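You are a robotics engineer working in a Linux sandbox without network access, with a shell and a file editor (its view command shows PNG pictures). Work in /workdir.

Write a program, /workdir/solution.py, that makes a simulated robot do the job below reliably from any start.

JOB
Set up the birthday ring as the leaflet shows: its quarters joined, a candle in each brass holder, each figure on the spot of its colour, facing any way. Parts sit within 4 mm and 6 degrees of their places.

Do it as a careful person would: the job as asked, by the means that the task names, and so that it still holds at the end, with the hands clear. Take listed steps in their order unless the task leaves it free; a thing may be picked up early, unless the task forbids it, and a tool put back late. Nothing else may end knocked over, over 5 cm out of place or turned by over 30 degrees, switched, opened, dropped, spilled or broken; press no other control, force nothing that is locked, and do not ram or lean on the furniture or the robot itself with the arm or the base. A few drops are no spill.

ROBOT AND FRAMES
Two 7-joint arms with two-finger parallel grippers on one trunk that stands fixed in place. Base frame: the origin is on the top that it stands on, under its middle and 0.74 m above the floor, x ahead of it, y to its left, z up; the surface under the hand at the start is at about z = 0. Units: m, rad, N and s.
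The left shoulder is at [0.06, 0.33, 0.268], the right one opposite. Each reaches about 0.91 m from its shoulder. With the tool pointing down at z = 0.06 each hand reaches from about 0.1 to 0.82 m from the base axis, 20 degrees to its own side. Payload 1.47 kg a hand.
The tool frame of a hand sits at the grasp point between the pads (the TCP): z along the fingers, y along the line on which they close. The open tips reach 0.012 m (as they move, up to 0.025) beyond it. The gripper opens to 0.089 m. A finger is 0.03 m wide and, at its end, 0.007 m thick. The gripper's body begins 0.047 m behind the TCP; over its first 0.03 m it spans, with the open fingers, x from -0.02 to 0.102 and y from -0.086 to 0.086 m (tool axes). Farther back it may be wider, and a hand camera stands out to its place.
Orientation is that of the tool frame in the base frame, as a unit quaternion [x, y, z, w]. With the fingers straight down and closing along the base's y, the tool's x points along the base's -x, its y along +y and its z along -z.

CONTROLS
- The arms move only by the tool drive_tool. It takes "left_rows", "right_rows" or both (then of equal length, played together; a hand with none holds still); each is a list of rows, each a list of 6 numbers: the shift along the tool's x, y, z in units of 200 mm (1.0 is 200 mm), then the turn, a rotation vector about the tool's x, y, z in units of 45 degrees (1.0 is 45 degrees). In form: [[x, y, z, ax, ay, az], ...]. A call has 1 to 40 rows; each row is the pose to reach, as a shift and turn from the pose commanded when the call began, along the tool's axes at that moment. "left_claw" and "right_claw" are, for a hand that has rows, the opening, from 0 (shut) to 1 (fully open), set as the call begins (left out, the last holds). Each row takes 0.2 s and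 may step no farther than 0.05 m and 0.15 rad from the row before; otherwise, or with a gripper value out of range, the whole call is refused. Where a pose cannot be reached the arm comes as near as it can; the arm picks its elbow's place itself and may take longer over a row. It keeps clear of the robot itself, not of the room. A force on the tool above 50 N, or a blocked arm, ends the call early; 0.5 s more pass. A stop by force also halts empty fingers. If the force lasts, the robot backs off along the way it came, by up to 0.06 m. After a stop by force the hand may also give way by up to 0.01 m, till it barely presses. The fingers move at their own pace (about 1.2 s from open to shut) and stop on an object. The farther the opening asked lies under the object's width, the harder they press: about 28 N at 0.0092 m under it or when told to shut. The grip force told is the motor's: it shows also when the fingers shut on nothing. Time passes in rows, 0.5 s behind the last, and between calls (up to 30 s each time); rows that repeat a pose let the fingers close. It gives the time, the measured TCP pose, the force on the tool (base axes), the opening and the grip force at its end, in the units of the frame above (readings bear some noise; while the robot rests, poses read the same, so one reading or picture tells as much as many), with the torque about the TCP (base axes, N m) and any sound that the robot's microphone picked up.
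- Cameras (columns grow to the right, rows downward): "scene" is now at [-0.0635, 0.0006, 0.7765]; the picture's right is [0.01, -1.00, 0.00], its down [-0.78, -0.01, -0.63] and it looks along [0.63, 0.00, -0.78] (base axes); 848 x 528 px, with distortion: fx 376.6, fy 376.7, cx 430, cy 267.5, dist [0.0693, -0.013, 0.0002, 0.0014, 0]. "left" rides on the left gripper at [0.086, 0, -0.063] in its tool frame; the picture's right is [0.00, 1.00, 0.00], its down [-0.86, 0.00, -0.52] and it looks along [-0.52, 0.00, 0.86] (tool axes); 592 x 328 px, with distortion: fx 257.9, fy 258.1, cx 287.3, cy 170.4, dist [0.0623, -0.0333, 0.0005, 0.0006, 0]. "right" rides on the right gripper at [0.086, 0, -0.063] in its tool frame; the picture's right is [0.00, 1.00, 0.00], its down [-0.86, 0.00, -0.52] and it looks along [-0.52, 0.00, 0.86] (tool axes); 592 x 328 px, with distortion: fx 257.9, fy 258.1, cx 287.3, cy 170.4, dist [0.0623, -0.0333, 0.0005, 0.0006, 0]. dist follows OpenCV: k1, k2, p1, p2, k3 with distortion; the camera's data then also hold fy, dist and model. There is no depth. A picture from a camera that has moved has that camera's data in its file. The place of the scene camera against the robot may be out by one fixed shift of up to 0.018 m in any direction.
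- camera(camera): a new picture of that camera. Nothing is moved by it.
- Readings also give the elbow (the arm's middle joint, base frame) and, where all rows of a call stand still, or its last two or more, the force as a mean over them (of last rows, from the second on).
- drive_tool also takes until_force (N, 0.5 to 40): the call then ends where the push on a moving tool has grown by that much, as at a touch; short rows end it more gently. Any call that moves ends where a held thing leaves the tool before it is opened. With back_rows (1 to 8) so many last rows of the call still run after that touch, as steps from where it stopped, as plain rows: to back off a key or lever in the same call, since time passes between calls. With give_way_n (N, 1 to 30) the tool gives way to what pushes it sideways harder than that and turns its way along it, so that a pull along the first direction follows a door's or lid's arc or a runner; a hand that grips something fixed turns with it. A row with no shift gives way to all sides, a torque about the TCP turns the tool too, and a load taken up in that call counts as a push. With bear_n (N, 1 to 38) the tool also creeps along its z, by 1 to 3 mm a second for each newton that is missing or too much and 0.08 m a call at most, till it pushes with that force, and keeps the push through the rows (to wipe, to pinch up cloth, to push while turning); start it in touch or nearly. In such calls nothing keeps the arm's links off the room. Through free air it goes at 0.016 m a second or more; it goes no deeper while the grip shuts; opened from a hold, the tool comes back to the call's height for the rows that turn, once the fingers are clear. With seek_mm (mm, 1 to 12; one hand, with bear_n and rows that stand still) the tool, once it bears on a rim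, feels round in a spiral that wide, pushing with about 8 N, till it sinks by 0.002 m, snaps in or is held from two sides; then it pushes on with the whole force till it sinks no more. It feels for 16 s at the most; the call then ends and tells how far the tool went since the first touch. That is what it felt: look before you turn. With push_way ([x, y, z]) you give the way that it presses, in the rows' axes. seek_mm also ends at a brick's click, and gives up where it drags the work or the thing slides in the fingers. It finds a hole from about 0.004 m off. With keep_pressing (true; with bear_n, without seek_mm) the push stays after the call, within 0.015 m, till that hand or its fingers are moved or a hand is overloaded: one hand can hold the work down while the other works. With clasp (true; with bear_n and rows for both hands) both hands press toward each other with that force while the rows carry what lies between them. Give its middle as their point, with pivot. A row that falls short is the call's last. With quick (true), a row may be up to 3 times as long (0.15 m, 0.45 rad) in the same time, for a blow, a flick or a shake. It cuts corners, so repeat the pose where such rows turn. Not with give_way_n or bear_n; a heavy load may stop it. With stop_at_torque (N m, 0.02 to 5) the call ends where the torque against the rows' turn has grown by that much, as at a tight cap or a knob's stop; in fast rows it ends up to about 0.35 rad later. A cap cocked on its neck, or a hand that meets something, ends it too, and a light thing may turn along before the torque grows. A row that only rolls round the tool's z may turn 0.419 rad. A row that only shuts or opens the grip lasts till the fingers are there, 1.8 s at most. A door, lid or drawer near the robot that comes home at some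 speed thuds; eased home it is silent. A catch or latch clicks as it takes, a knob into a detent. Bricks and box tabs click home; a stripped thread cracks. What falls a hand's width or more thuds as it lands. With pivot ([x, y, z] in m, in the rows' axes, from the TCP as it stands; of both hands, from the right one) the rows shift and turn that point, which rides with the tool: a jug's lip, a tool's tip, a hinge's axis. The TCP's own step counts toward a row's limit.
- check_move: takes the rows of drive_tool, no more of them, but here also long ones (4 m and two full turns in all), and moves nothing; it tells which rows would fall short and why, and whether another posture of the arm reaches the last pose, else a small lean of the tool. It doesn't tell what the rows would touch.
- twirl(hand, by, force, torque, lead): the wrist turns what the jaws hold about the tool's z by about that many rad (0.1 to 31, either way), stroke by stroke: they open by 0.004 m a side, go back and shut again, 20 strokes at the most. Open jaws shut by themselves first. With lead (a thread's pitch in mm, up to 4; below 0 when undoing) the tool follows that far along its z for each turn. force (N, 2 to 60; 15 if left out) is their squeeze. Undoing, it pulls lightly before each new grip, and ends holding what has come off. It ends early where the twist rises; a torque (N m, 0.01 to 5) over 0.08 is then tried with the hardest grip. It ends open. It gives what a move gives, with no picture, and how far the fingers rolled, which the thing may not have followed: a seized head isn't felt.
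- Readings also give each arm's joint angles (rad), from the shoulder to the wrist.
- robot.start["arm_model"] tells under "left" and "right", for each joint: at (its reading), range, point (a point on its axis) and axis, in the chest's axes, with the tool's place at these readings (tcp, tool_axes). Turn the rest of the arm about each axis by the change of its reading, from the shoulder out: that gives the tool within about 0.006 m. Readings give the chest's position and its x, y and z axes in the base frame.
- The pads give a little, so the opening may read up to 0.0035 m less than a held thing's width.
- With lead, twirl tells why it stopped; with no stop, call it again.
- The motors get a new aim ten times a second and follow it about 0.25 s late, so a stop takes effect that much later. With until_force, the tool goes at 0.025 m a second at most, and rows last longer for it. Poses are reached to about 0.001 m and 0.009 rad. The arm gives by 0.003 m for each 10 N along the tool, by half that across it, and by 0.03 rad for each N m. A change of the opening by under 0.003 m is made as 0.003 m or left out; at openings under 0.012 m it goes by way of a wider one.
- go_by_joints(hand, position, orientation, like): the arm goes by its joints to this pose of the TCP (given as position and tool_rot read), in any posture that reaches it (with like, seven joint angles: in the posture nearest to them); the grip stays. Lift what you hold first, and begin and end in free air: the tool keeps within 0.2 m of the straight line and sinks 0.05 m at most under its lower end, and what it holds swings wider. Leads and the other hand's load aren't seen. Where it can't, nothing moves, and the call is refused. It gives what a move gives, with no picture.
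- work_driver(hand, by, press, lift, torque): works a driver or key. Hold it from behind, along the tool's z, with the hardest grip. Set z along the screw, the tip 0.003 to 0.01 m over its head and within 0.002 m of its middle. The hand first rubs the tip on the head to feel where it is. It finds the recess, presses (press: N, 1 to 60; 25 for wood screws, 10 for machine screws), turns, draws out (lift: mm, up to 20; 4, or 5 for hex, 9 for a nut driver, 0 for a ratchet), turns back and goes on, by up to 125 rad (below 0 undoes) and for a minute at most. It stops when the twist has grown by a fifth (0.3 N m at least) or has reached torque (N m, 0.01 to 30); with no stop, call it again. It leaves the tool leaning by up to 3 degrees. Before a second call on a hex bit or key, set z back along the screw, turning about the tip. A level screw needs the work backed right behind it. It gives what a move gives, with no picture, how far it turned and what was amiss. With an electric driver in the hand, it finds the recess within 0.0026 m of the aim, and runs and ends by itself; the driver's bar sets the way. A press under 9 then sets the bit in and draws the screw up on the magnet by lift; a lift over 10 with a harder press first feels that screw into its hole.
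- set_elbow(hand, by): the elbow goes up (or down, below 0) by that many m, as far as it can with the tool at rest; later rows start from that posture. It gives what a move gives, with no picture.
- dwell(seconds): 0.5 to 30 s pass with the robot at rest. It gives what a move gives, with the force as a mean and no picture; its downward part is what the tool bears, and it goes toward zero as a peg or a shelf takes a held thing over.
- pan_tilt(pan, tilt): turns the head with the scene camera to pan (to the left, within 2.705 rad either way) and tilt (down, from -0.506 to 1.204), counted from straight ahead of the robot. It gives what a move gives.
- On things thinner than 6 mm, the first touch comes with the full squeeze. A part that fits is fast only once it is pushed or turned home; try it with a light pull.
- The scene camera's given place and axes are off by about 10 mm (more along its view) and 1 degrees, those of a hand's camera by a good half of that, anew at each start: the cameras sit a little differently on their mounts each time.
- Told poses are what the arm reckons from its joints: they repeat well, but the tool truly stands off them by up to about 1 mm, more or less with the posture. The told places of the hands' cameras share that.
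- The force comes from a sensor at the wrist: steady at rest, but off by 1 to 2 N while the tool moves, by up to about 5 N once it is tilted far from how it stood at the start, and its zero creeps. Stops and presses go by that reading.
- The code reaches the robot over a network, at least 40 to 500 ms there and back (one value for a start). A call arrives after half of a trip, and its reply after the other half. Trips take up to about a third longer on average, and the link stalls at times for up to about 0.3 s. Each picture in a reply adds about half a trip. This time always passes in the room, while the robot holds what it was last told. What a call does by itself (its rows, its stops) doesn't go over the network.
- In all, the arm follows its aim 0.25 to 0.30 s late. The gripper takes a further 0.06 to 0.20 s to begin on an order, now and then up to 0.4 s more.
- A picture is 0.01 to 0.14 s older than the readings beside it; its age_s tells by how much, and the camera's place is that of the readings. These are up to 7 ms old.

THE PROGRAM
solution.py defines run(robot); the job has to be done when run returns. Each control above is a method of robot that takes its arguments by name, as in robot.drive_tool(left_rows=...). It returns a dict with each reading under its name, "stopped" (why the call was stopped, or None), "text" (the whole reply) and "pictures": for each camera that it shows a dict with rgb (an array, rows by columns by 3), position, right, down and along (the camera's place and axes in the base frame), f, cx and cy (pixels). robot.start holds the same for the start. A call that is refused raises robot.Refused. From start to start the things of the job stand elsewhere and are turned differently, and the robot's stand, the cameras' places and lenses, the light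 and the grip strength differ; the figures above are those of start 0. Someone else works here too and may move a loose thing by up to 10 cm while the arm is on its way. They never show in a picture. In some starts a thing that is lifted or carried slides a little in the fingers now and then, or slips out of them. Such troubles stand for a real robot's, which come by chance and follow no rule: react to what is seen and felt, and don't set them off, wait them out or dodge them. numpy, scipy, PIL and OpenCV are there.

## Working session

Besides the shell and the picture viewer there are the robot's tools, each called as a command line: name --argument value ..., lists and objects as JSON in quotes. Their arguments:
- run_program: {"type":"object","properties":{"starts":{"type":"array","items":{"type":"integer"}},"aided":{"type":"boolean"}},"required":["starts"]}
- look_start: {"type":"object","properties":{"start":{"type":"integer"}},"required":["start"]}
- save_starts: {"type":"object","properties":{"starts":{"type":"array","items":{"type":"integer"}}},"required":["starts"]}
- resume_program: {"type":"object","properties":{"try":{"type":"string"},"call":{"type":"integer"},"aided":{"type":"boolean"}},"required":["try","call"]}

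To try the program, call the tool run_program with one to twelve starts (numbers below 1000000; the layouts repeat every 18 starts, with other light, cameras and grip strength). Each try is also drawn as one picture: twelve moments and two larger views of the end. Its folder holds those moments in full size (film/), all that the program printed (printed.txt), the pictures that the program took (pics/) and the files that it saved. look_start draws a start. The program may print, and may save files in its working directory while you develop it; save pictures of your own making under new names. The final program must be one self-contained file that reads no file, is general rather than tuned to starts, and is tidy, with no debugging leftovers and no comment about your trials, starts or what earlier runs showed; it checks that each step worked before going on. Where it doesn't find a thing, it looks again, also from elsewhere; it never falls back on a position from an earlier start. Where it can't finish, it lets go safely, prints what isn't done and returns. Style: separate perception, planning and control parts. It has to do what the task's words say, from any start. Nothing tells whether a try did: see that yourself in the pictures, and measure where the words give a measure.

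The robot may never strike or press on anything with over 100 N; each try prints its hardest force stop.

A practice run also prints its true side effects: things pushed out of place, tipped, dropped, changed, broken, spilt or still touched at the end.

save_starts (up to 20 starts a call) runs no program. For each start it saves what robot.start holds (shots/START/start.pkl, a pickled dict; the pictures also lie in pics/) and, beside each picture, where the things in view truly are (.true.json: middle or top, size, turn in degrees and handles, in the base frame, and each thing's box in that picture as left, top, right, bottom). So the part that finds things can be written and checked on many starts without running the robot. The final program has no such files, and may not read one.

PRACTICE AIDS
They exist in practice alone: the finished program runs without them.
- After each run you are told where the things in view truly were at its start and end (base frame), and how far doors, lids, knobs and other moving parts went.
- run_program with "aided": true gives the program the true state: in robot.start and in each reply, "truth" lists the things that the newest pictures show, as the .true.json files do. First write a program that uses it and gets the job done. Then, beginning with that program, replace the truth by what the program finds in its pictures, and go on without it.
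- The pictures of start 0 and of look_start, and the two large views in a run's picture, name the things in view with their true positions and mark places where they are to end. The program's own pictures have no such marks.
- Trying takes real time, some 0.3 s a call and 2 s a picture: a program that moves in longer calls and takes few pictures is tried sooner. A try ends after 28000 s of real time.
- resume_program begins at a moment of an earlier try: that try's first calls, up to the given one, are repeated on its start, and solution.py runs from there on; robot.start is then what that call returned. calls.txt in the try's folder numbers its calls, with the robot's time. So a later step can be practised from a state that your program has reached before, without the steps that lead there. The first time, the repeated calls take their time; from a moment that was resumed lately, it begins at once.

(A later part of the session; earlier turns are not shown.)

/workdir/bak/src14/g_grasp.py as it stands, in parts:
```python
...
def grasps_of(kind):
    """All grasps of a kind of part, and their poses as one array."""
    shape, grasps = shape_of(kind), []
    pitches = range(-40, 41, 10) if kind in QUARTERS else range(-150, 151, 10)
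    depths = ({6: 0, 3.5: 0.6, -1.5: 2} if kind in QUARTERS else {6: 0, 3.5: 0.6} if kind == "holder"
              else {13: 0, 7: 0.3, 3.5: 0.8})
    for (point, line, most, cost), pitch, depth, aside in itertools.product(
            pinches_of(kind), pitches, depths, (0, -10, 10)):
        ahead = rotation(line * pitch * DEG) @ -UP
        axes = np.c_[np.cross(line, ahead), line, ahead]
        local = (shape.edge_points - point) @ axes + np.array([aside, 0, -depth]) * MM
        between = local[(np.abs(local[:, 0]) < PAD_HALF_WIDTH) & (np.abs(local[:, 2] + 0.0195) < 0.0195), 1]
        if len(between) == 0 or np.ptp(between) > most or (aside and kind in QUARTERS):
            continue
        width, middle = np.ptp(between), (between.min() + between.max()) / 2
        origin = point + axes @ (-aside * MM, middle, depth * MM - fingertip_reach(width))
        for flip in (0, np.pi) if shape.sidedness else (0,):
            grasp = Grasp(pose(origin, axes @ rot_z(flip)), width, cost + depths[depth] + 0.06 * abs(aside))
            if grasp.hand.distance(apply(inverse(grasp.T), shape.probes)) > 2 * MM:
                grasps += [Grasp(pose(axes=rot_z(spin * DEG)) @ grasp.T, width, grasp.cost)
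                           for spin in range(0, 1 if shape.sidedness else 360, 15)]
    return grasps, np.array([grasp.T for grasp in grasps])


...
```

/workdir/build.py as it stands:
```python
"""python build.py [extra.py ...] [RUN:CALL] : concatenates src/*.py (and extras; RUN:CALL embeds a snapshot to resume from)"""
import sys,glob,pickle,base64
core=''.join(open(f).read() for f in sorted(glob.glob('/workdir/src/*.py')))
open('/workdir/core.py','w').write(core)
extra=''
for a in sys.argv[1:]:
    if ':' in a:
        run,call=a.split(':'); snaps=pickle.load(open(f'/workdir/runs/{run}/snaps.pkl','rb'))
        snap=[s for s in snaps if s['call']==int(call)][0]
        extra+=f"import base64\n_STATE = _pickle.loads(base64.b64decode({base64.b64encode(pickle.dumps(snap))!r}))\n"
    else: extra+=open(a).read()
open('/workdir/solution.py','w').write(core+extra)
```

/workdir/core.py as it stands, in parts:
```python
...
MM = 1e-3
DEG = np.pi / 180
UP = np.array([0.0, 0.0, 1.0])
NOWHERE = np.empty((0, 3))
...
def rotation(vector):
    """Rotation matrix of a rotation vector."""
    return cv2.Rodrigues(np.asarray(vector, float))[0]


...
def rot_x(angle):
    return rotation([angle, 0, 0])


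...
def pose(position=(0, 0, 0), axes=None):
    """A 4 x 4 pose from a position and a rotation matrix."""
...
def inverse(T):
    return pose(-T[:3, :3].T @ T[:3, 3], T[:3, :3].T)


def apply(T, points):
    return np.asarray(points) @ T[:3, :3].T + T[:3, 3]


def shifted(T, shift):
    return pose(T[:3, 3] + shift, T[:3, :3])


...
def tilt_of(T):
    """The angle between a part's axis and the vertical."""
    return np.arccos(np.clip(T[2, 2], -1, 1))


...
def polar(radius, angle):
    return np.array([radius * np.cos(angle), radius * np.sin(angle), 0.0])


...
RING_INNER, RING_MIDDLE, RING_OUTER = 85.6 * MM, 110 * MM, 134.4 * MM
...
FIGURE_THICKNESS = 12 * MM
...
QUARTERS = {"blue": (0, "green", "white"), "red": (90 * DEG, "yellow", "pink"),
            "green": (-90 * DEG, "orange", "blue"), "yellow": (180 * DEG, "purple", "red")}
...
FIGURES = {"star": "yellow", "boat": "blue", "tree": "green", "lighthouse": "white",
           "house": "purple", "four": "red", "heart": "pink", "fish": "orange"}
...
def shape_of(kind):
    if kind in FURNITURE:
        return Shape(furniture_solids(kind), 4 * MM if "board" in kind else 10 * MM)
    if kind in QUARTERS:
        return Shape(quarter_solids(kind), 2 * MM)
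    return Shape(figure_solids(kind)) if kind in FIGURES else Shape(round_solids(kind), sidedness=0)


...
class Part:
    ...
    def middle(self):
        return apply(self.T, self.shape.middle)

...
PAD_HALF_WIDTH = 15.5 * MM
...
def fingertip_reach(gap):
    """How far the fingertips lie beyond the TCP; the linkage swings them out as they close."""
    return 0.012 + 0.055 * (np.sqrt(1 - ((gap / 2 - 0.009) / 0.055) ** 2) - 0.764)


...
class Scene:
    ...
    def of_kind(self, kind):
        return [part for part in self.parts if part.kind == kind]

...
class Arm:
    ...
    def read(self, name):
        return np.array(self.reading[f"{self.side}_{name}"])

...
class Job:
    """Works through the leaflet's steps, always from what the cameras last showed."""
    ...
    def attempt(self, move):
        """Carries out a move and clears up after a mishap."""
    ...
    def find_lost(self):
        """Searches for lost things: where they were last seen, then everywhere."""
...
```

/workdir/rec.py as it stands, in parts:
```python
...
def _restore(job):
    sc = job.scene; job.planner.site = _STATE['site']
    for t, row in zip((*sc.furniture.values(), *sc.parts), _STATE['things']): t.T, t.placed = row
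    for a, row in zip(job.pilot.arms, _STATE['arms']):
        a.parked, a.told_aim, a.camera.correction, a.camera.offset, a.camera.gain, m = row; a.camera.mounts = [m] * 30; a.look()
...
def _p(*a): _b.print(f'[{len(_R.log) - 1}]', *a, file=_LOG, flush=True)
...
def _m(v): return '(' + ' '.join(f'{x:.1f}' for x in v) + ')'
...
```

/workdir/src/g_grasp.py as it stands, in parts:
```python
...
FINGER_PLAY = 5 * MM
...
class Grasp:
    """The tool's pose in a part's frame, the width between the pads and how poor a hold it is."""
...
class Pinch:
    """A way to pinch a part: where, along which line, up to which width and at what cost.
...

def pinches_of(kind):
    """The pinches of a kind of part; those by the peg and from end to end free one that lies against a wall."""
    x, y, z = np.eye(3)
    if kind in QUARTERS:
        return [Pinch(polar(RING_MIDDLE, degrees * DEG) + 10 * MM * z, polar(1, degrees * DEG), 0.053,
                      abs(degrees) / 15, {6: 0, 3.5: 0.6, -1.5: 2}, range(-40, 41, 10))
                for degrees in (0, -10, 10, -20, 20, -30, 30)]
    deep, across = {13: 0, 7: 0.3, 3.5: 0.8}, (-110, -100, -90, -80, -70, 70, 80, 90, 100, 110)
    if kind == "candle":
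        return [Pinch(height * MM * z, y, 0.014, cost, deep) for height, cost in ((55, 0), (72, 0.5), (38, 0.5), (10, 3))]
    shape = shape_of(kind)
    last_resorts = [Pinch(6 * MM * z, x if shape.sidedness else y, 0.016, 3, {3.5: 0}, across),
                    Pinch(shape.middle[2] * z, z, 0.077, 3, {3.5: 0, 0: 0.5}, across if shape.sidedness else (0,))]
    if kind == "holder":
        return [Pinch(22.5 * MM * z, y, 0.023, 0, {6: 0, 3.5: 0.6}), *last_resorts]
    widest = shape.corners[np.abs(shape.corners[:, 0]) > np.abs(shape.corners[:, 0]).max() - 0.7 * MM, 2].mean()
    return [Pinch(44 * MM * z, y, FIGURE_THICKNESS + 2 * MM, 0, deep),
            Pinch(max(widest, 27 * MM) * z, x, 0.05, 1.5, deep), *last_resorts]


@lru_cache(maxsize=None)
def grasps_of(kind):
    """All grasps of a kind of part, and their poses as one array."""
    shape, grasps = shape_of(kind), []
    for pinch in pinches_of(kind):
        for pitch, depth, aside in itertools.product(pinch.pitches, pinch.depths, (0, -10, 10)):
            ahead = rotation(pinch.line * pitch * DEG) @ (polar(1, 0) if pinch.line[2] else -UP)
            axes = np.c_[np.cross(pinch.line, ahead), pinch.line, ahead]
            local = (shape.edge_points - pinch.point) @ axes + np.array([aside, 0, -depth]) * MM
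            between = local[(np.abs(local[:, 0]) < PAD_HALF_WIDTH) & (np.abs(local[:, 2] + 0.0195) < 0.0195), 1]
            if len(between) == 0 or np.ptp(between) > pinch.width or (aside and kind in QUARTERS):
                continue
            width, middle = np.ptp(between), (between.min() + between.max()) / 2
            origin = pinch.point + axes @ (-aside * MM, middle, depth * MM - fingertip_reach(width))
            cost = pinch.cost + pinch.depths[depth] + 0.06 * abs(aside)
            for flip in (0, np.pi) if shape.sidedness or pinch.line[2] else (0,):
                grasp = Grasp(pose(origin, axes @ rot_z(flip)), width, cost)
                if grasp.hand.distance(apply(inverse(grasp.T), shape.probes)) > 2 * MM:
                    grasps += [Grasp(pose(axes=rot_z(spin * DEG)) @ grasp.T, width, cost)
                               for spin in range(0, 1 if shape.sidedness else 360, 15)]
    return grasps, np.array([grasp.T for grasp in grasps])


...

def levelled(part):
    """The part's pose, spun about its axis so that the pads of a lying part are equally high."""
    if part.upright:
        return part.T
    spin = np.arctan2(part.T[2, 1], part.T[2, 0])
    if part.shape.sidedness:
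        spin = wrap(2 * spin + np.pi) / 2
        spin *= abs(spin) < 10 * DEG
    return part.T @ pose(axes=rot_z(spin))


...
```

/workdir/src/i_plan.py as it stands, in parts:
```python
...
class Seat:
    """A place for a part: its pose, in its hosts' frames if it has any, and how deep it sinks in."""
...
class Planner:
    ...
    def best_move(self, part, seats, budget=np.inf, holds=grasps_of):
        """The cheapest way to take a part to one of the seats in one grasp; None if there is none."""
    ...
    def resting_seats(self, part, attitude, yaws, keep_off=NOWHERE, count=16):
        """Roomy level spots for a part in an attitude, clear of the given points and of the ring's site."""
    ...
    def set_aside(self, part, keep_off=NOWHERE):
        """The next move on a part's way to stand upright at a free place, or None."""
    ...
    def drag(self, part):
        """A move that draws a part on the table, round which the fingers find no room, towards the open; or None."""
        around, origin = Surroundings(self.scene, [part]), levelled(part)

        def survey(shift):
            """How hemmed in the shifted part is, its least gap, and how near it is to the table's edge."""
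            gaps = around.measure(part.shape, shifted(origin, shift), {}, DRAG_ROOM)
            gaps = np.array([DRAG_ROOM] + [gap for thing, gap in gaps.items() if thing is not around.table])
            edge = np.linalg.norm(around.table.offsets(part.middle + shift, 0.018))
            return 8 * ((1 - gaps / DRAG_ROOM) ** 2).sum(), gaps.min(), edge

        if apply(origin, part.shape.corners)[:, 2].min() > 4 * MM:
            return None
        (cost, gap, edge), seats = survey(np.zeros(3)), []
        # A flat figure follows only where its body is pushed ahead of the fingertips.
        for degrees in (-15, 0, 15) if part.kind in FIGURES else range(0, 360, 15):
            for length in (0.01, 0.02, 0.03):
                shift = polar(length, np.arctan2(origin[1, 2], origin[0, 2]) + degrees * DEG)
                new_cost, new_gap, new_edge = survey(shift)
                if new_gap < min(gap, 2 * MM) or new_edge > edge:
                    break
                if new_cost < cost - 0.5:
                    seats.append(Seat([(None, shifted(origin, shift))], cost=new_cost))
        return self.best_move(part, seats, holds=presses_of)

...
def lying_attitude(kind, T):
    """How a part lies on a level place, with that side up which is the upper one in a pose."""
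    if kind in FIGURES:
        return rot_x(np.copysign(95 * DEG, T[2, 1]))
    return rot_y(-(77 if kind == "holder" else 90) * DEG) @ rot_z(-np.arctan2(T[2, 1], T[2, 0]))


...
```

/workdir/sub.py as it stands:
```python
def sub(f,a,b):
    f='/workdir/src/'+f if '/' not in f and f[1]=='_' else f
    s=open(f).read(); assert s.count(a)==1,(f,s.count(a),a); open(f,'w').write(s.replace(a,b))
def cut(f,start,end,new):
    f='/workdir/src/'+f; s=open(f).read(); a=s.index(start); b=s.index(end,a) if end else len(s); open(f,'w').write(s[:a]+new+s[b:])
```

```bash
cd /workdir && cat rec.py && head -5 runs/033_start114/printed.txt && grep -h "lying\|MOVE" runs/033_start114/log.txt | head; for d in runs/026_start*; do echo $d $(grep -h MOVE $d/log.txt | head -4 | awk '{print $1,$3,$4}' | tr '\n' ' '); done
```

```text
# ---- development instrumentation ----
import time as _time, pickle as _pickle, traceback as _tb
np.set_printoptions(precision=4, suppress=True, linewidth=200)
_STATE = None
def _strip(r): return dict(r, pictures={c: {k: v for k, v in p.items() if k != 'rgb'} for c, p in r.get('pictures', {}).items()})
def _snap(job):
    sc = job.scene
    return dict(call=len(_R.log) - 1, start=_strip(_R.start), site=job.planner.site, things=[(t.T, t.placed) for t in (*sc.furniture.values(), *sc.parts)],
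                arms=[(a.parked, a.told_aim, a.camera.correction, a.camera.offset, a.camera.gain, a.camera.mount) for a in job.pilot.arms])
def _restore(job):
    sc = job.scene; job.planner.site = _STATE['site']
    for t, row in zip((*sc.furniture.values(), *sc.parts), _STATE['things']): t.T, t.placed = row
    for a, row in zip(job.pilot.arms, _STATE['arms']):
        a.parked, a.told_aim, a.camera.correction, a.camera.offset, a.camera.gain, m = row; a.camera.mounts = [m] * 30; a.look()
class Recorder:
    def __init__(s, robot):
        s.robot, s.start, s.Refused, s.snaps, s.first = robot, robot.start, robot.Refused, [], 0
        if _STATE:
            s.start = dict(_STATE['start'], **robot.dwell(seconds=0.5)); s.first = _STATE['call'] + 1
        s.log = [None] * s.first + [('start', {}, _strip(s.start))]
    def __getattr__(s, name):
        def call(**kw):
            try:
                r = getattr(s.robot, name)(**kw)
            except s.Refused as e:
                s.log.append((name, kw, str(e))); _p('    !! refused', name, str(e)[:300]); raise
            s.log.append((name, kw, _strip(r)))
            t = r.get('text', '')
            if name != 'camera':
                odd = [l for l in t.split('\n') if not l.startswith(('time', 'left', 'right', 'chest', 'head')) and 'as much as was asked' not in l and 'since the first touch' not in l]
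                if odd: _p('    !!', ' | '.join(odd)[:400])
            return r
        return call
    def save(s):
        _pickle.dump(s.log, open('rec.pkl', 'wb')); _pickle.dump(s.snaps, open('snaps.pkl', 'wb'))
_R = None
_LOG = open('log.txt', 'w')
import builtins as _b
def print(*a): _b.print(*a); _b.print(*a, file=_LOG, flush=True)
def _p(*a): _b.print(f'[{len(_R.log) - 1}]', *a, file=_LOG, flush=True)
def _d(T):
    az, le = azimuth_and_lean(T); return f'{T[:3,3].round(3)} az{az/DEG:.0f} lean{np.linalg.norm(le)/DEG:.0f}'
def _m(v): return '(' + ' '.join(f'{x:.1f}' for x in v) + ')'
def _delta(A, B, p):
    D = B @ inverse(A); return _m((apply(D, p) - p) * 1000) + _m(rotation_vector(D[:3, :3]) / DEG)
def _wrap(owner, name):
    def deco(f):
        old = owner[name] if isinstance(owner, dict) else getattr(owner, name)
        static = not isinstance(owner, dict) and isinstance(owner.__dict__[name], staticmethod)
        new = lambda *a, **k: f(old, *a, **k)
        if isinstance(owner, dict): owner[name] = new
        else: setattr(owner, name, staticmethod(new) if static else new)
    return deco
@_wrap(Job, 'build')
def _(old, job):
    if _STATE: job.lookout.first_survey = lambda: _restore(job)
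    old(job)
@_wrap(Job, 'attempt')
def _(old, job, m):
    _R.snaps.append(_snap(job))
    a = m.arm; e = a.read('elbow') - a.kinematics.shoulder; h = a.kinematics.heading(a.T[:3, 3])
    _p(f'MOVE {m.part.kind} {a.side[0]} c{m.cost:.1f} (g{m.grasp.cost:.1f} p{m.pick.cost:.1f} r{m.release.cost:.1f}) w{m.grasp.width*1000:.0f} {_d(m.pick.way[0])} -> {_d(m.release.way[0])}', 'FINAL' if m.seat.final else f'tilt{tilt_of(m.seat.T)/DEG:.0f}', f't={max(x.reading["time_s"] for x in job.pilot.arms):.0f}')
    old(job, m)
    if m.seat.final and m.part.T is not None and all(h.T is not None for h in m.seat.hosts): _p('    misfit', _m(np.array(m.seat.misfit(m.part)) * (1000, 1000, 1 / DEG)))
@_wrap(Scene, 'refit')
def _(old, sc, part, views, wanted):
    T, mid = part.T, part.middle; old(sc, part, views, wanted)
    if part.T is None: _p('    refit', part.kind, 'LOST')
    elif part.T is T: wanted and _p('    refit', part.kind, 'unseen')
    elif wanted or difference(T, part.T, mid)[0] > 0.002: _p('    refit', part.kind, _delta(T, part.T, mid), f'{agreement(views, part.shape, part.T, sc.known([part])):.2f}')
@_wrap(Scene, 'update')
def _(old, sc, *a):
    g = old(sc, *a)
    if g: _p('    gone', [(p.kind, p.last_seen.round(3)) for p in g])
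    return g
@_wrap(Arm, 'sweep')
def _(old, a, postures, end):
    n, t = len(_R.log), a.reading['time_s']; r = old(a, postures, end); e = np.abs(a.joints - postures[-1]).max()
    _p(f'    sweep {a.side[0]} {len(postures)}/{len(_R.log) - n} {a.reading["time_s"] - t:.1f}s', a.joints.round(2), _delta(end, a.T, end[:3, 3]), f'!! joints off {e:.2f}' * int(e > 0.15))
    return r
@_wrap(Pilot, '_draw_back')
def _(old, a, gap):
    _p('    !! draw back', a.side, _d(a.T)); old(a, gap)
@_wrap(Arm, 'press')
def _(old, a, rows, *sh, **k):
    T = a.T; old(a, rows, *sh, **k); _p('    press', *k, _m((a.T - T)[:3, 3] @ np.c_[T[:3, 0], T[:3, 1], UP] * 1000), f'{difference(T, a.T, UP)[1]/DEG:.1f}deg F{_m(a.read("ft_force"))}')
@_wrap(Job, 'inspect')
def _(old, job):
    _p('INSPECT'); old(job); sc = job.scene
    _p('    ring', ' '.join(p.kind[:4] + _m(min((np.array(s.misfit(p)) * (1000, 1000, 1 / DEG) for s in seats_for(sc, p, job.planner.site)), key=lambda m: m[0], default=())) for p in sc.parts if p.T is not None and p.placed))
Part.score = 1
@_wrap(Scene, '_best_candidate')
def _(old, sc, search, thing, effort):
    r = old(sc, search, thing, effort); thing.score = r[0]; return r
@_wrap(Scene, 'find')
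def _(old, sc, views, *a):
    things = sc.lost(); t = _time.time(); old(sc, views, *a)
    _p(f'FIND {len(views)} views {_time.time()-t:.0f}s', ' '.join(f'{p.kind}:{p.score:.2f}' + (f'@{p.middle.round(3)}/{tilt_of(p.T)/DEG:.0f}' if p.T is not None and len(things) < 8 else '') for p in things if p.score < 0.72 or len(things) < 8))
@_wrap(globals(), 'fit_held')
def _(old, view, shape, held, trust, occ):
    r = old(view, shape, held, trust, occ)
    _p('    held', None if r is None else _delta(held, r, np.array([0, 0, .018])) + f' {agreement([view], shape, view.tool @ r, occ):.2f}')
    return r
@_wrap(Handler, '_lower')
def _(old, self, arm, seat, tool, attempt):
    h = old(self, arm, seat, tool, attempt)
    _p(f'    lower {h*1000:.1f} of {seat.depth*1000:.0f} gap {arm.gap} off', _m((arm.T - tool)[:3, 3] @ tool[:3, :2] * 1000))
    return h
@_wrap(Handler, '_draw_off_board')
def _(old, self, arm, seat, height):
    T = arm.T; r = old(self, arm, seat, height)
    _p(f'    !! draw off at {height*1000:.1f}', r, _m((arm.T - T)[:3, 3] * 1000), _m(arm.read("ft_force")))
    return r
@_wrap(Arm, 'look')
def _(old, arm):
    v = old(arm); v.index = len(_R.log) - 1; v.aim = arm.aim; _VIEWS.append(v.index); return v
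_VIEWS = []
_run = run
def run(robot):
    global _R
    _R = Recorder(robot); t = _time.time()
    try: _run(_R)
    except Exception: print(_tb.format_exc())
    finally:
        print(f'{len(_R.log)} calls, {len(_VIEWS)} pictures, {_time.time()-t:.0f}s real, cpu {_time.process_time():.0f}s')
        if not getattr(type(robot), 'replay', False): _R.save()
Not in place: blue quarter, red quarter, green quarter, yellow quarter, star, boat, tree, lighthouse, house, four, heart, fish, holder, holder, holder, holder, candle, candle, candle, candle.
272 calls, 56 pictures, 599s real, cpu 11s
[65] lying [('boat', array([0.4721, 0.1106, 0.0094])), ('holder', array([0.641 , 0.1397, 0.0108]))]
[65] MOVE boat l c1.4 (g0.6 p0.4 r0.0) w0 [0.472 0.145 0.041] az-90 lean5 -> [0.472 0.12  0.041] az-90 lean5 tilt95 t=93
[88] MOVE boat l c1.0 (g0.6 p0.0 r0.0) w0 [0.47  0.119 0.04 ] az-90 lean5 -> [0.495 0.119 0.04 ] az-90 lean5 tilt95 t=137
[111] MOVE boat l c1.4 (g0.6 p0.0 r0.0) w0 [0.486 0.113 0.039] az-100 lean11 -> [0.491 0.138 0.039] az-100 lean11 tilt94 t=180
[134] MOVE boat l c1.2 (g0.6 p0.1 r0.0) w0 [0.483 0.117 0.04 ] az-104 lean4 -> [0.507 0.111 0.04 ] az-104 lean4 tilt94 t=222
[157] MOVE boat l c1.1 (g0.6 p0.0 r0.0) w0 [0.488 0.113 0.04 ] az-103 lean4 -> [0.509 0.126 0.04 ] az-103 lean4 tilt94 t=265
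[180] MOVE boat l c1.4 (g0.6 p0.0 r0.0) w0 [0.488 0.113 0.039] az-97 lean12 -> [0.508 0.128 0.039] az-97 lean12 tilt94 t=307
[203] MOVE holder l c0.8 (g0.3 p0.0 r0.0) w0 [0.641 0.137 0.045] az-100 lean5 -> [0.665 0.133 0.045] az-100 lean5 tilt75 t=350
[224] MOVE holder l c0.8 (g0.3 p0.0 r0.0) w0 [0.665 0.134 0.045] az-96 lean4 -> [0.64  0.136 0.045] az-96 lean4 tilt76 t=391
[245] MOVE holder l c0.8 (g0.3 p0.0 r0.0) w0 [0.64  0.139 0.045] az-98 lean5 -> [0.62  0.124 0.045] az-98 lean5 tilt75 t=433
runs/026_start108 [61] blue l [80] red r [102] green r [120] yellow r
runs/026_start109 [95] boat r [115] heart r [141] blue r [157] blue r
runs/026_start110 [64] house l [87] blue l [106] red r [128] green r
runs/026_start111 [61] blue l [80] red r [101] green r [121] yellow r
runs/026_start113 [63] blue l [83] blue l [102] red r [124] green r
runs/026_start114 [62] holder l [82] boat l [102] blue l [121] red r
runs/026_start117 [64] blue l [83] red r [105] green r [124] green r
runs/026_start119 [61] holder l [81] blue l [101] red r [123] green r
runs/026_start120 [65] blue l [84] red l [104] green r [127] yellow r
runs/026_start122 [62] blue l [80] red r [102] green r [116] green r
runs/026_start123 [93] blue r [112] red r [130] red r [149] green r
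runs/026_start125 [62] blue l [81] red r [103] green r [123] yellow r
```

```bash
cd /workdir && python - <<'E'
from sub import sub
s=open('src/g_grasp.py').read()
i=s.index('def pinches_of'); j=s.index('@lru_cache(maxsize=None)\ndef grasps_of')
s=s[:i]+'''def pinches_of(kind):
    """The pinches of a kind of part; those by the peg and from end to end free a figure that lies against a wall."""
    x, y, z = np.eye(3)
    if kind in QUARTERS:
        return [Pinch(polar(RING_MIDDLE, degrees * DEG) + 10 * MM * z, polar(1, degrees * DEG), 0.053,
                      abs(degrees) / 15, {6: 0, 3.5: 0.6, -1.5: 2}, range(-40, 41, 10))
                for degrees in (0, -10, 10, -20, 20, -30, 30)]
    if kind == "holder":
        return [Pinch(22.5 * MM * z, y, 0.023, 0, {6: 0, 3.5: 0.6})]
    deep, across = {13: 0, 7: 0.3, 3.5: 0.8}, (*range(-110, -69, 10), *range(70, 111, 10))
    if kind == "candle":
        return [Pinch(height * MM * z, y, 0.014, cost, deep) for height, cost in ((55, 0), (72, 0.5), (38, 0.5))]
    shape = shape_of(kind)
    widest = shape.corners[np.abs(shape.corners[:, 0]) > np.abs(shape.corners[:, 0]).max() - 0.7 * MM, 2].mean()
    return [Pinch(44 * MM * z, y, FIGURE_THICKNESS + 2 * MM, 0, deep),
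            Pinch(max(widest, 27 * MM) * z, x, 0.05, 1.5, deep),
            Pinch(6 * MM * z, x, 0.016, 3, {3.5: 0}, across),
            Pinch(shape.middle[2] * z, z, 0.077, 3, {3.5: 0, 0: 0.5}, across)]


'''+s[j:]
s=s.replace("(0, np.pi) if shape.sidedness or pinch.line[2] else (0,)","(0, np.pi) if shape.sidedness else (0,)")
i=s.index('@lru_cache(maxsize=None)\ndef presses_of'); j=s.index('def levelled')
s=s[:i]+'''@lru_cache(maxsize=None)
def presses_of(kind):
    """Grasps of no width, with the fingertips astride a round part that lies on its side, and their poses."""
    shape, line, grasps = shape_of(kind), np.eye(3)[1], []
    length = 2 * shape.middle[2]
    for height, pitch in itertools.product(np.arange(-4 * MM, length + 6 * MM, 6 * MM), range(50, 131, 10)):
        ahead = rotation(line * pitch * DEG) @ -UP
        axes = np.c_[np.cross(line, ahead), line, ahead]
        local = (shape.edge_points - height * UP) @ axes
        under = local[(np.abs(local[:, 0]) < PAD_HALF_WIDTH - 5 * MM) & (np.abs(local[:, 1]) > FINGER_PLAY), 2]
        if len(under):
            T = pose(height * UP + ahead * (under.min() + 2 * MM - fingertip_reach(2 * FINGER_PLAY)), axes)
            grasps += [Grasp(spin @ T @ flip, 0, abs(height / length - 0.6) + abs(pitch - 90) / 40)
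                       for spin in SPINS for flip in SPINS[::12]]
    return grasps, np.array([grasp.T for grasp in grasps])


'''+s[j:]
open('src/g_grasp.py','w').write(s)
sub('i_plan.py','''        if apply(origin, part.shape.corners)[:, 2].min() > 4 * MM:
            return None
        (cost, gap, edge), seats = survey(np.zeros(3)), []
        # A flat figure follows only where its body is pushed ahead of the fingertips.
        for degrees in (-15, 0, 15) if part.kind in FIGURES else range(0, 360, 15):
            for length in (0.01, 0.02, 0.03):
                shift = polar(length, np.arctan2(origin[1, 2], origin[0, 2]) + degrees * DEG)
                new_cost, new_gap, new_edge = survey(shift)
                if new_gap < min(gap, 2 * MM) or new_edge > edge:
                    break
                if new_cost < cost - 0.5:
                    seats.append(Seat([(None, shifted(origin, shift))], cost=new_cost))
        return''','''        if part.kind in FIGURES or apply(origin, part.shape.corners)[:, 2].min() > 4 * MM:
            return None
        (cost, gap, edge), seats = survey(np.zeros(3)), []
        for angle in np.arange(24) * 15 * DEG:
            for length in (0.01, 0.02, 0.03):
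                new_cost, new_gap, new_edge = survey(polar(length, angle))
                if new_gap < min(gap, 2 * MM) or new_edge > edge:
                    break
                if new_cost < cost - 0.5:
                    seats.append(Seat([(None, shifted(origin, polar(length, angle)))], cost=new_cost))
        return''')
sub('i_plan.py','"""A move that draws a part on the table, round which the fingers find no room, towards the open; or None."""','"""A move that draws a round part, which lies where the fingers find no room, towards the open; or None."""')
E
cat > x_pinch.py <<'E'
def _only(test):
    def holds(kind):
        gs=[g for g in grasps_of(kind)[0] if test(g)]
        return gs,np.array([g.T for g in gs])
    return holds
_END=_only(lambda g: abs(g.T[2,1])>0.9)
_PEG=_only(lambda g: g.cost>=3 and abs(g.T[0,1])>0.9 and g.width<0.017 and (g.T[:3,3]+g.T[:3,2]*0.02)[2]<0.02)
def _exp(job):
    _restore(job); sc=job.scene; pl=job.planner
    def lying_seats(p,away):
        att=lying_attitude(p.kind,levelled(p) if not p.upright else pose(axes=rot_x(1.5)))
        return pl.resting_seats(p,att,np.arange(8)*45*DEG,away,count=24)
    for kind in _KINDS:
        p=sc.of_kind(kind)[0]
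        if p.T is None: continue
        if p.upright:
            m=pl.best_move(p,lying_seats(p,NOWHERE))
            if not m or m.blockers: _p('RES cannot lay',kind); continue
            job.attempt(m); job.find_lost()
        for name,holds in (('end',_END),('peg',_PEG)):
            if p.T is None or p.upright: _p('RES lost/upright',kind); break
            m=pl.best_move(p,lying_seats(p,NOWHERE),holds=holds)
            if not m or m.blockers: _p('RES no move',kind,name); continue
            job.attempt(m); job.find_lost()
            if p.T is not None: _p('RES',kind,name,'off',_m((p.middle-apply(m.release.way[0]@inverse(m.grasp.T),p.shape.middle))*1000),'tilt',round(tilt_of(p.T)/DEG))
        if p.T is not None and not p.upright:
            m=pl.set_aside(p)
            if m and not m.blockers: job.attempt(m); job.find_lost()
_KINDS=('boat','star','tree','fish','heart','lighthouse')
Job.build=_exp
E
python build.py rec.py x_pinch.py 026_start114:62 && python t50.py 0,2,7,11,12,30,31,34,35,36,37,42,53 1 figure
```

```text
2 123 STUCK 0 tree [0.536 0.423 0.009] yaw-22 counter:17 peg board:3 5s
12 119 STUCK 0 lighthouse [0.529 0.063 0.009] yaw151 blue*:5 red*:5 star*:19 holder*:18 5s
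31 117 STUCK 0 fish [0.514 0.044 0.01 ] yaw166 blue*:4 red*:14 star*:26 tree*:28 lighthouse*:25 holder*:13 3s
37 109 STUCK 0 four [0.486 0.097 0.009] yaw29 blue*:3 red*:7 star*:25 lighthouse*:-0 holder*:8 4s
53 122 STUCK 0 star [0.478 0.06  0.01 ] yaw25 blue*:15 red*:2 yellow*:27 holder*:17 2s
figure 5 of 13 2,12,31,37,53 43s
```

resume_program --try "026_start114" --call 62

```text
start 114: the program ran to its end; ended at 761 s after 347 calls; force stops 0; side effects: none; picture: runs/034_start114/film.png
truly, at the start (base frame, m): blue ring quarter middle [0.429, -0.02, 0.01], turned -104.0 degrees; green ring quarter middle [0.696, -0.157, 0.019], turned 79.0 degrees; yellow ring quarter middle [0.462, -0.275, 0.019], turned 90.0 degrees; red ring quarter middle [0.646, -0.345, 0.019], turned -164.0 degrees; brass candle holder middle [0.671, 0.192, 0.021], turned 90.0 degrees; beeswax candle middle [0.449, 0.192, 0.05], turned 90.0 degrees; brass candle holder middle [0.641, 0.139, 0.01], turned 173.0 degrees; beeswax candle middle [0.449, 0.254, 0.05], turned 90.0 degrees; brass candle holder middle [0.711, 0.381, 0.015], turned -139.0 degrees; beeswax candle middle [0.449, 0.316, 0.05], turned 90.0 degrees; brass candle holder middle [0.715, 0.193, 0.015], turned 70.0 degrees; beeswax candle middle [0.449, 0.378, 0.05], turned 90.0 degrees; wooden number four middle [0.523, 0.254, 0.042], turned 90.0 degrees; wooden sailing boat middle [0.471, 0.11, 0.009], turned 1.0 degrees; wooden fish middle [0.523, 0.378, 0.032], turned 90.0 degrees; wooden lighthouse middle [0.597, 0.316, 0.044], turned 90.0 degrees
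truly, at the end (base frame, m): blue ring quarter middle [0.429, -0.02, 0.01], turned -104.0 degrees; green ring quarter middle [0.696, -0.157, 0.019], turned 79.0 degrees; yellow ring quarter middle [0.462, -0.275, 0.019], turned 90.0 degrees; red ring quarter middle [0.646, -0.345, 0.019], turned -164.0 degrees; brass candle holder middle [0.671, 0.192, 0.021], turned 90.0 degrees; beeswax candle middle [0.449, 0.192, 0.05], turned 90.0 degrees; brass candle holder middle [0.641, 0.139, 0.01], turned 173.0 degrees; beeswax candle middle [0.449, 0.254, 0.05], turned 90.0 degrees; brass candle holder middle [0.711, 0.381, 0.015], turned -139.0 degrees; beeswax candle middle [0.449, 0.316, 0.05], turned 90.0 degrees; brass candle holder middle [0.715, 0.193, 0.015], turned 70.0 degrees; beeswax candle middle [0.449, 0.378, 0.05], turned 90.0 degrees; wooden number four middle [0.523, 0.254, 0.042], turned 90.0 degrees; wooden sailing boat middle [0.581, -0.222, 0.045], turned 7.0 degrees; wooden fish middle [0.54, -0.281, 0.035], turned 14.0 degrees; wooden lighthouse middle [0.597, 0.316, 0.044], turned 90.0 degrees
Not in place: blue quarter, red quarter, green quarter, yellow quarter, star, boat, tree, lighthouse, house, four, heart, fish, holder, holder, holder, holder, candle, candle, candle, candle.
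410 calls, 77 pictures, 969s real, cpu 19s
```

```bash
cd /workdir && grep -v "sweep" runs/034_start114/log.txt | cut -c1-200
```

```text
[65] MOVE boat l c4.6 (g3.6 p0.6 r0.0) w71 [0.482 0.109 0.024] az0 lean5 -> [0.566 0.032 0.024] az-45 lean5 tilt95 t=93
[70]     refit boat (0.2 -0.3 0.1)(-0.8 0.6 -0.1) 0.83
[72]     refit boat (-0.3 0.3 -0.1)(-0.3 1.2 0.9) 0.80
[76]     held (1.2 0.5 -0.4)(0.1 -1.4 0.1) 0.68
[81]     held (0.6 -0.1 -0.3)(0.1 -1.1 -0.2) 0.65
[83]     lower 1.5 of 0 gap 0.0708 off (-0.2 -0.0)
[86]     refit boat (-0.5 0.7 0.3)(2.3 0.7 -0.5) 0.77
[86] RES boat end off (-0.8 0.8 0.3) tilt 96
[86] MOVE boat l c3.9 (g3.6 p0.0 r0.0) w15 [0.589 0.069 0.033] az44 lean4 -> [0.589 0.011 0.032] az-45 lean5 tilt95 t=136
[90]     refit boat (-0.3 0.4 -0.2)(1.7 3.0 0.6) 0.86
[92]     refit boat (-0.0 0.1 -0.1)(0.9 0.4 0.0) 0.79
[96]     held (0.8 0.0 0.2)(0.9 0.4 0.0) 0.57
[101]     held (-0.1 0.1 -0.1)(0.8 -0.0 -0.1) 0.57
[103]     lower -0.2 of 0 gap 0.0148 off (-0.3 0.1)
[106]     refit boat (-0.7 -0.2 -0.2)(4.0 -3.3 0.2) 0.85
[106] RES boat peg off (-1.1 -0.1 -0.3) tilt 95
[106] MOVE boat l c6.8 (g2.4 p0.1 r0.4) w40 [0.56  0.039 0.029] az-45 lean45 -> [ 0.575 -0.201  0.042] az105 lean50 tilt0 t=175
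[112]     refit boat (0.1 -0.2 0.1)(0.4 -0.3 -0.1) 0.85
[114]     refit boat (-0.1 0.0 0.4)(1.2 0.4 -0.1) 0.83
[118]     held (-0.4 0.2 -0.2)(0.4 0.2 -0.5) 0.76
[126]     held (0.0 0.2 -0.4)(-0.2 -0.2 -0.4) 0.67
[128]     lower 0.8 of 0 gap 0.0408 off (-1.2 0.4)
[131]     refit boat (0.0 -1.4 0.5)(0.6 -0.1 -8.8) 0.80
[131] MOVE star l c8.4 (g2.9 p1.2 r0.3) w39 [0.542 0.317 0.071] az0 lean30 -> [0.56  0.013 0.026] az-90 lean65 tilt95 t=223
[136]     refit star (-0.0 0.1 0.1)(-0.1 -0.1 -0.2) 0.89
[138]     refit star (-0.5 0.4 0.0)(0.1 0.1 -0.8) 0.70
[142]     held (0.3 0.2 0.0)(-0.0 0.0 -0.1) 0.37
[150]     held (0.1 -0.2 0.1)(0.3 0.4 -0.4) 0.66
[152]     lower -0.1 of 0 gap 0.04 off (-0.4 1.1)
[155]     refit star (1.3 0.2 0.2)(-0.9 2.0 0.1) 0.83
[155] MOVE star l c3.4 (g3.0 p0.1 r0.0) w66 [ 0.56  -0.017  0.026] az0 lean6 -> [ 0.561 -0.019  0.025] az-45 lean5 tilt95 t=270
[161]     refit star (0.3 0.2 0.4)(-0.0 1.2 0.2) 0.77
[163]     refit star (1.9 -0.1 1.4)(-0.7 1.4 0.2) 0.75
[167]     held (0.7 0.5 -0.5)(0.4 -0.3 0.3) 0.56
[171]     held (-2.6 -0.4 2.1)(0.1 0.0 -0.2) 0.66
[173]     lower 0.9 of 0 gap 0.0672 off (-1.3 0.2)
[176]     refit star (-0.7 0.9 0.2)(-1.0 -0.3 -1.5) 0.77
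[176] RES star end off (-1.6 1.9 0.2) tilt 95
[176] MOVE star l c4.0 (g3.6 p0.0 r0.0) w15 [ 0.53  -0.045  0.033] az43 lean5 -> [0.533 0.007 0.032] az-45 lean5 tilt95 t=311
[180]     refit star (-0.2 0.4 0.2)(-1.5 -1.0 0.7) 0.83
[182]     refit star (-0.5 -0.2 -0.0)(-0.1 2.7 -0.4) 0.82
[186]     held (0.6 -0.4 -0.2)(-0.4 0.3 0.5) 0.77
[191]     held (0.2 -0.1 -0.2)(-0.3 0.4 -0.1) 0.78
[193]     lower 1.3 of 0 gap 0.0148 off (-1.1 0.0)
[196]     refit star (0.6 -0.4 0.2)(-0.6 1.6 0.5) 0.82
[196] RES star peg off (-0.4 0.2 0.3) tilt 96
[196] MOVE star r c7.9 (g2.9 p0.1 r0.0) w39 [ 0.576 -0.036  0.03 ] az135 lean36 -> [ 0.626 -0.302  0.062] az-75 lean60 tilt0 t=349
[205]     refit star (-0.1 -0.2 0.5)(-1.3 -3.0 0.2) 0.78
[207]     refit star (0.0 0.3 0.3)(-0.8 -0.8 -0.3) 0.76
[211]     held (0.6 0.4 0.7)(0.7 -0.7 0.2) 0.69
[217]     held (-0.9 -0.1 1.4)(1.4 0.4 1.1) 0.57
[219]     lower 0.8 of 0 gap 0.0404 off (-0.4 -0.1)
[222]     refit star (0.9 -5.1 1.0)(-0.3 -0.3 -2.3) 0.57
[222] RES cannot lay tree
[222] MOVE fish l c9.1 (g2.4 p1.7 r0.2) w40 [0.541 0.379 0.057] az-0 lean30 -> [0.56  0.006 0.025] az-90 lean65 tilt95 t=400
[230]     refit fish (-0.2 0.3 -0.0)(-0.0 -0.1 0.3) 0.86
[232]     refit fish (-0.0 0.1 -0.0)(0.1 -0.0 -1.0) 0.79
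[236]     held None
[244]     held (-0.2 0.0 -0.0)(0.5 0.4 -0.5) 0.73
[246]     lower 0.2 of 0 gap 0.04 off (0.4 0.1)
[249]     refit fish (0.4 1.0 0.2)(-1.5 -0.8 0.3) 0.81
[249] MOVE fish l c3.4 (g3.0 p0.1 r0.0) w53 [ 0.56  -0.017  0.029] az0 lean6 -> [ 0.561 -0.019  0.029] az-45 lean5 tilt95 t=452
[255]     refit fish (0.3 0.4 -0.3)(-0.1 -0.4 -0.8) 0.80
[257]     refit fish (-0.2 -0.1 0.0)(-1.7 -0.3 0.8) 0.77
[261]     held (0.5 0.6 -0.3)(-0.2 0.6 -0.1) 0.70
[265]     held (-0.1 -0.4 0.1)(-0.2 0.2 -0.3) 0.73
[267]     lower 0.7 of 0 gap 0.0528 off (-0.4 0.1)
[270]     refit fish (-0.1 0.3 -0.2)(-0.9 0.7 -1.9) 0.80
[270] RES fish end off (-0.4 0.6 -0.2) tilt 96
[270] MOVE fish l c3.9 (g3.6 p0.0 r0.0) w15 [ 0.536 -0.041  0.033] az43 lean4 -> [0.537 0.003 0.032] az-45 lean5 tilt95 t=493
[274]     refit fish (-0.2 -0.0 0.1)(0.1 2.4 1.1) 0.83
[276]     refit fish (-0.1 -0.6 -0.6)(-1.3 0.8 -0.4) 0.84
[280]     held (-0.1 0.2 -0.0)(-0.3 -0.3 -1.0) 0.81
[285]     held (0.0 0.0 -0.0)(-0.0 -0.1 0.1) 0.81
[287]     lower -0.3 of 0 gap 0.0148 off (-0.7 0.1)
[290]     refit fish (0.8 -1.1 0.2)(1.7 0.4 -0.0) 0.81
[290] RES fish peg off (0.3 -0.6 0.1) tilt 97
[290] MOVE fish r c7.6 (g2.4 p0.2 r0.0) w40 [ 0.574 -0.035  0.027] az135 lean47 -> [ 0.545 -0.299  0.053] az-75 lean50 tilt0 t=531
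[298]     refit fish (0.2 -0.1 0.0)(0.7 -0.5 -0.4) 0.85
[300]     refit fish (-0.0 0.2 -0.1)(1.2 0.1 0.4) 0.83
[304]     held (0.5 0.2 0.7)(-0.0 0.0 -0.1) 0.69
[310]     held (-1.7 0.1 1.6)(0.3 -0.4 -0.4) 0.60
[312]     lower 0.0 of 0 gap 0.04 off (0.3 -0.4)
[315]     refit fish (0.4 -0.3 -0.4)(-0.4 0.3 -1.0) 0.74
[315] MOVE heart l c7.7 (g2.9 p0.0 r0.1) w38 [0.542 0.193 0.069] az0 lean30 -> [0.56  0.014 0.026] az-90 lean65 tilt95 t=582
[322]     refit heart (-0.5 0.4 0.1)(0.0 0.4 -0.3) 0.89
[324]     refit heart (1.0 0.0 0.7)(-0.0 -0.1 -1.0) 0.84
[328]     held (0.8 0.0 -0.6)(-0.3 1.0 -0.6) 0.79
[334]     held (0.2 -0.1 0.2)(0.1 0.7 0.3) 0.75
[336]     lower 1.4 of 0 gap 0.038 off (1.3 0.3)
[339]     refit heart (0.9 0.0 0.3)(-2.1 -0.4 0.1) 0.86
[339] MOVE heart l c3.4 (g3.0 p0.1 r0.0) w60 [ 0.561 -0.018  0.027] az0 lean7 -> [ 0.561 -0.019  0.027] az-45 lean5 tilt95 t=627
[344]     refit heart (0.3 -0.1 0.3)(0.3 0.8 -0.1) 0.87
[346]     refit heart (1.2 -0.1 0.7)(0.4 -1.6 -0.2) 0.78
[350]     held (0.4 0.6 -0.2)(0.4 0.5 0.8) 0.73
[354]     held (0.0 -0.0 -0.1)(0.5 0.6 0.6) 0.75
[356]     lower 2.1 of 0 gap 0.0608 off (-0.8 0.5)
[359]     refit heart (-1.0 1.8 0.2)(-0.0 0.8 0.7) 0.87
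[359] RES heart end off (-1.8 2.1 0.2) tilt 96
[359] MOVE heart l c4.0 (g3.6 p0.0 r0.0) w15 [ 0.533 -0.043  0.033] az45 lean4 -> [0.535 0.005 0.032] az-45 lean5 tilt95 t=666
[363]     refit heart (-0.3 0.2 0.5)(-1.2 1.2 0.8) 0.86
[365]     refit heart (-0.2 0.2 0.3)(-1.8 1.9 -0.2) 0.84
[369]     held (-0.0 0.1 -0.1)(-0.2 0.1 -0.9) 0.83
[374]     held (0.2 0.0 -0.2)(-0.3 0.1 0.0) 0.81
[376]     lower 2.3 of 0 gap 0.0148 off (-0.0 -0.3)
[379]     refit heart (0.8 -0.3 0.4)(1.9 1.5 -1.5) 0.86
[379] RES heart peg off (0.7 -0.1 0.4) tilt 97
[379] MOVE heart r c8.2 (g2.9 p0.1 r0.0) w38 [ 0.58  -0.04   0.029] az133 lean47 -> [ 0.614 -0.099  0.056] az105 lean50 tilt0 t=705
[388]     refit heart (0.1 0.2 0.4)(0.3 -0.6 -0.0) 0.88
[390]     refit heart (-0.1 0.1 0.9)(0.8 0.5 0.0) 0.83
[394]     held (0.6 0.2 -0.4)(-0.2 0.2 0.2) 0.75
[400]     held (0.4 0.1 -0.7)(0.1 -0.5 -0.1) 0.74
[402]     lower 0.4 of 0 gap 0.038 off (-0.7 0.0)
[405]     refit heart (1.1 -2.3 0.6)(0.2 0.3 0.4) 0.85
[405] RES cannot lay lighthouse
Not in place: blue quarter, red quarter, green quarter, yellow quarter, star, boat, tree, lighthouse, house, four, heart, fish, holder, holder, holder, holder, candle, candle, candle, candle.
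410 calls, 77 pictures, 969s real, cpu 19s
```

```bash
cd /workdir && python build.py && rm -rf bak/src14 && cp -r src bak/src14 && (python t50.py 100 60 figure > v/fig.txt &  python t50.py 100 60 holder > v/hol.txt; wait); cat v/fig.txt v/hol.txt; python t50.py 100 40 candle
```

```text
100 122 STUCK 0 heart [0.518 0.053 0.01 ] yaw-166 blue*:3 red*:5 star*:30 lighthouse*:15 3s
108 108 STUCK 0 heart [0.475 0.084 0.01 ] yaw-98 red*:2 star*:5 holder*:11 3s
115 119 STUCK 0 heart [0.589 0.138 0.01 ] yaw-34 blue*:10 red*:9 peg board:6 2s
125 114 STUCK 0 heart [0.51  0.141 0.01 ] yaw4 red*:0 star*:16 holder*:8 peg board:7 3s
126 111 STUCK 0 star [0.513 0.092 0.01 ] yaw83 blue*:0 red*:16 heart:14 holder*:16 peg board:16 2s
139 114 STUCK 0 lighthouse [0.511 0.146 0.009] yaw7 red*:1 star*:18 heart:12 holder*:8 peg board:10 5s
146 123 STUCK 0 heart [0.495 0.108 0.01 ] yaw75 red*:0 star*:3 holder*:15 peg board:26 2s
154 111 STUCK 0 lighthouse [0.482 0.101 0.009] yaw-81 blue*:0 red*:3 star*:16 heart:21 holder*:28 candle:27 peg board:2 6s
figure 8 of 60 100,108,115,125,126,139,146,154 180s
109 117 STUCK 0 holder [0.548 0.087 0.01 ] yaw1 blue*:3 red*:22 5s
115 119 STUCK 0 holder [0.59  0.421 0.01 ] yaw-99 counter:23 peg board:1 5s
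holder 2 of 60 109,115 152s
100 122 STUCK 2 candle [0.488 0.103 0.006] yaw104 red*:0 star*:18 holder*:10 candle*:16 peg board:20 18s
101 111 STUCK 0 candle [0.451 0.342 0.026] yaw133 peg board:0 6s
102 114 STUCK 2 candle [ 0.535 -0.032  0.006] yaw14 blue*:1 green*:23 tree*:19 holder*:20 15s
103 117 STUCK 3 candle [0.409 0.159 0.006] yaw166 red*:5 star*:17 peg board:4 18s
104 120 STUCK 0 candle [0.424 0.305 0.026] yaw117 peg board:0 6s
105 111 STUCK 0 candle [0.469 0.342 0.026] yaw-86 candle:30 peg board:0 7s
106 117 STUCK 0 candle [0.519 0.315 0.026] yaw-63 peg board:0 5s
107 109 STUCK 0 candle [0.442 0.225 0.026] yaw-141 peg board:0 7s
108 108 STUCK 2 candle [ 0.541 -0.038  0.006] yaw126 green*:0 boat*:23 holder*:8 15s
109 117 STUCK 0 candle [0.627 0.199 0.026] yaw-105 peg board:0 6s
110 119 STUCK 0 candle [0.447 0.283 0.026] yaw-155 peg board:0 6s
111 114 STUCK 0 candle [0.479 0.261 0.026] yaw-30 candle:9 candle:21 peg board:0 6s
112 110 STUCK 0 candle [0.448 0.361 0.026] yaw106 candle:7 peg board:0 5s
113 111 STUCK 0 candle [0.434 0.327 0.026] yaw-3 candle:27 peg board:0 6s
114 109 STUCK 0 candle [0.429 0.197 0.026] yaw5 peg board:0 7s
115 119 STUCK 0 candle [0.672 0.356 0.026] yaw-32 peg board:0 5s
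116 110 STUCK 0 candle [0.436 0.357 0.026] yaw17 candle:15 peg board:0 5s
117 109 STUCK 0 candle [0.46  0.177 0.026] yaw88 blue*:0 red*:0 star*:13 lighthouse*:9 peg board:0 6s
118 113 STUCK 2 candle [0.433 0.028 0.006] yaw62 red*:10 yellow*:6 star*:27 house*:20 15s
119 114 STUCK 0 candle [0.444 0.32  0.026] yaw23 peg board:0 5s
120 111 STUCK 0 candle [0.465 0.183 0.026] yaw135 blue*:22 lighthouse*:30 peg board:0 6s
121 111 STUCK 0 candle [0.47  0.303 0.026] yaw-41 candle:9 peg board:0 6s
122 123 STUCK 0 candle [0.482 0.234 0.026] yaw98 peg board:0 5s
123 108 STUCK 0 candle [0.652 0.297 0.026] yaw-80 peg board:0 5s
124 123 STUCK 0 candle [0.435 0.18  0.026] yaw-87 red*:13 holder*:26 candle*:29 peg board:0 8s
125 114 STUCK 2 candle [0.413 0.177 0.006] yaw104 red*:10 heart*:26 peg board:1 16s
126 111 STUCK 0 candle [0.457 0.193 0.026] yaw159 candle:22 peg board:0 7s
127 117 STUCK 0 candle [0.628 0.232 0.026] yaw113 peg board:0 5s
128 120 STUCK 0 candle [0.436 0.309 0.026] yaw123 peg board:0 6s
129 117 STUCK 0 candle [0.463 0.182 0.026] yaw-51 blue*:18 red*:10 star*:25 peg board:0 6s
130 120 STUCK 0 candle [0.623 0.35  0.026] yaw2 peg board:0 5s
131 114 STUCK 0 candle [0.52  0.201 0.026] yaw28 peg board:0 5s
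132 123 STUCK 2 candle [ 0.439 -0.016  0.006] yaw175 yellow*:1 house*:27 holder*:16 14s
133 117 STUCK 0 candle [0.448 0.303 0.026] yaw43 peg board:0 4s
134 122 STUCK 0 candle [0.437 0.302 0.026] yaw90 peg board:0 5s
135 114 STUCK 0 candle [0.517 0.293 0.026] yaw1 peg board:0 5s
136 125 STUCK 0 candle [0.476 0.331 0.026] yaw-103 candle:30 candle:11 peg board:0 5s
137 114 STUCK 0 candle [0.45  0.302 0.026] yaw25 peg board:0 4s
138 119 STUCK 0 candle [0.482 0.321 0.026] yaw-57 peg board:0 5s
139 114 STUCK 0 candle [0.466 0.297 0.026] yaw-97 candle:27 peg board:0 6s
candle 40 of 40 100,101,102,103,104,105,106,107,108,109,110,111,112,113,114,115,116,117,118,119,120,121,122,123,124,125,126,127,128,129,130,131,132,133,134,135,136,137,138,139 297s
```

```bash
cd /workdir && ls runs/031_start138 && cat runs/031_start138/printed.txt && wc -l runs/031_start138/calls.txt && sed -n 1,12p runs/031_start138/calls.txt | cut -c1-220; grep -n -i "stop\|leant\|reach\|refus" runs/031_start138/calls.txt | head -20 | cut -c1-250
```

```text
calls.txt
film
film.png
pics
printed.txt
solution.py
Trouble: the right hand was stopped on its way.
The birthday ring is set up.
549 runs/031_start138/calls.txt
1 1.5 s go_by_joints
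2 3.0 s go_by_joints
3 4.6 s go_by_joints
4 6.1 s go_by_joints
5 6.2 s camera
6 8.3 s go_by_joints
7 8.4 s camera
8 10.5 s go_by_joints
9 12.5 s go_by_joints
10 14.4 s go_by_joints
11 14.5 s camera
12 16.1 s go_by_joints
```

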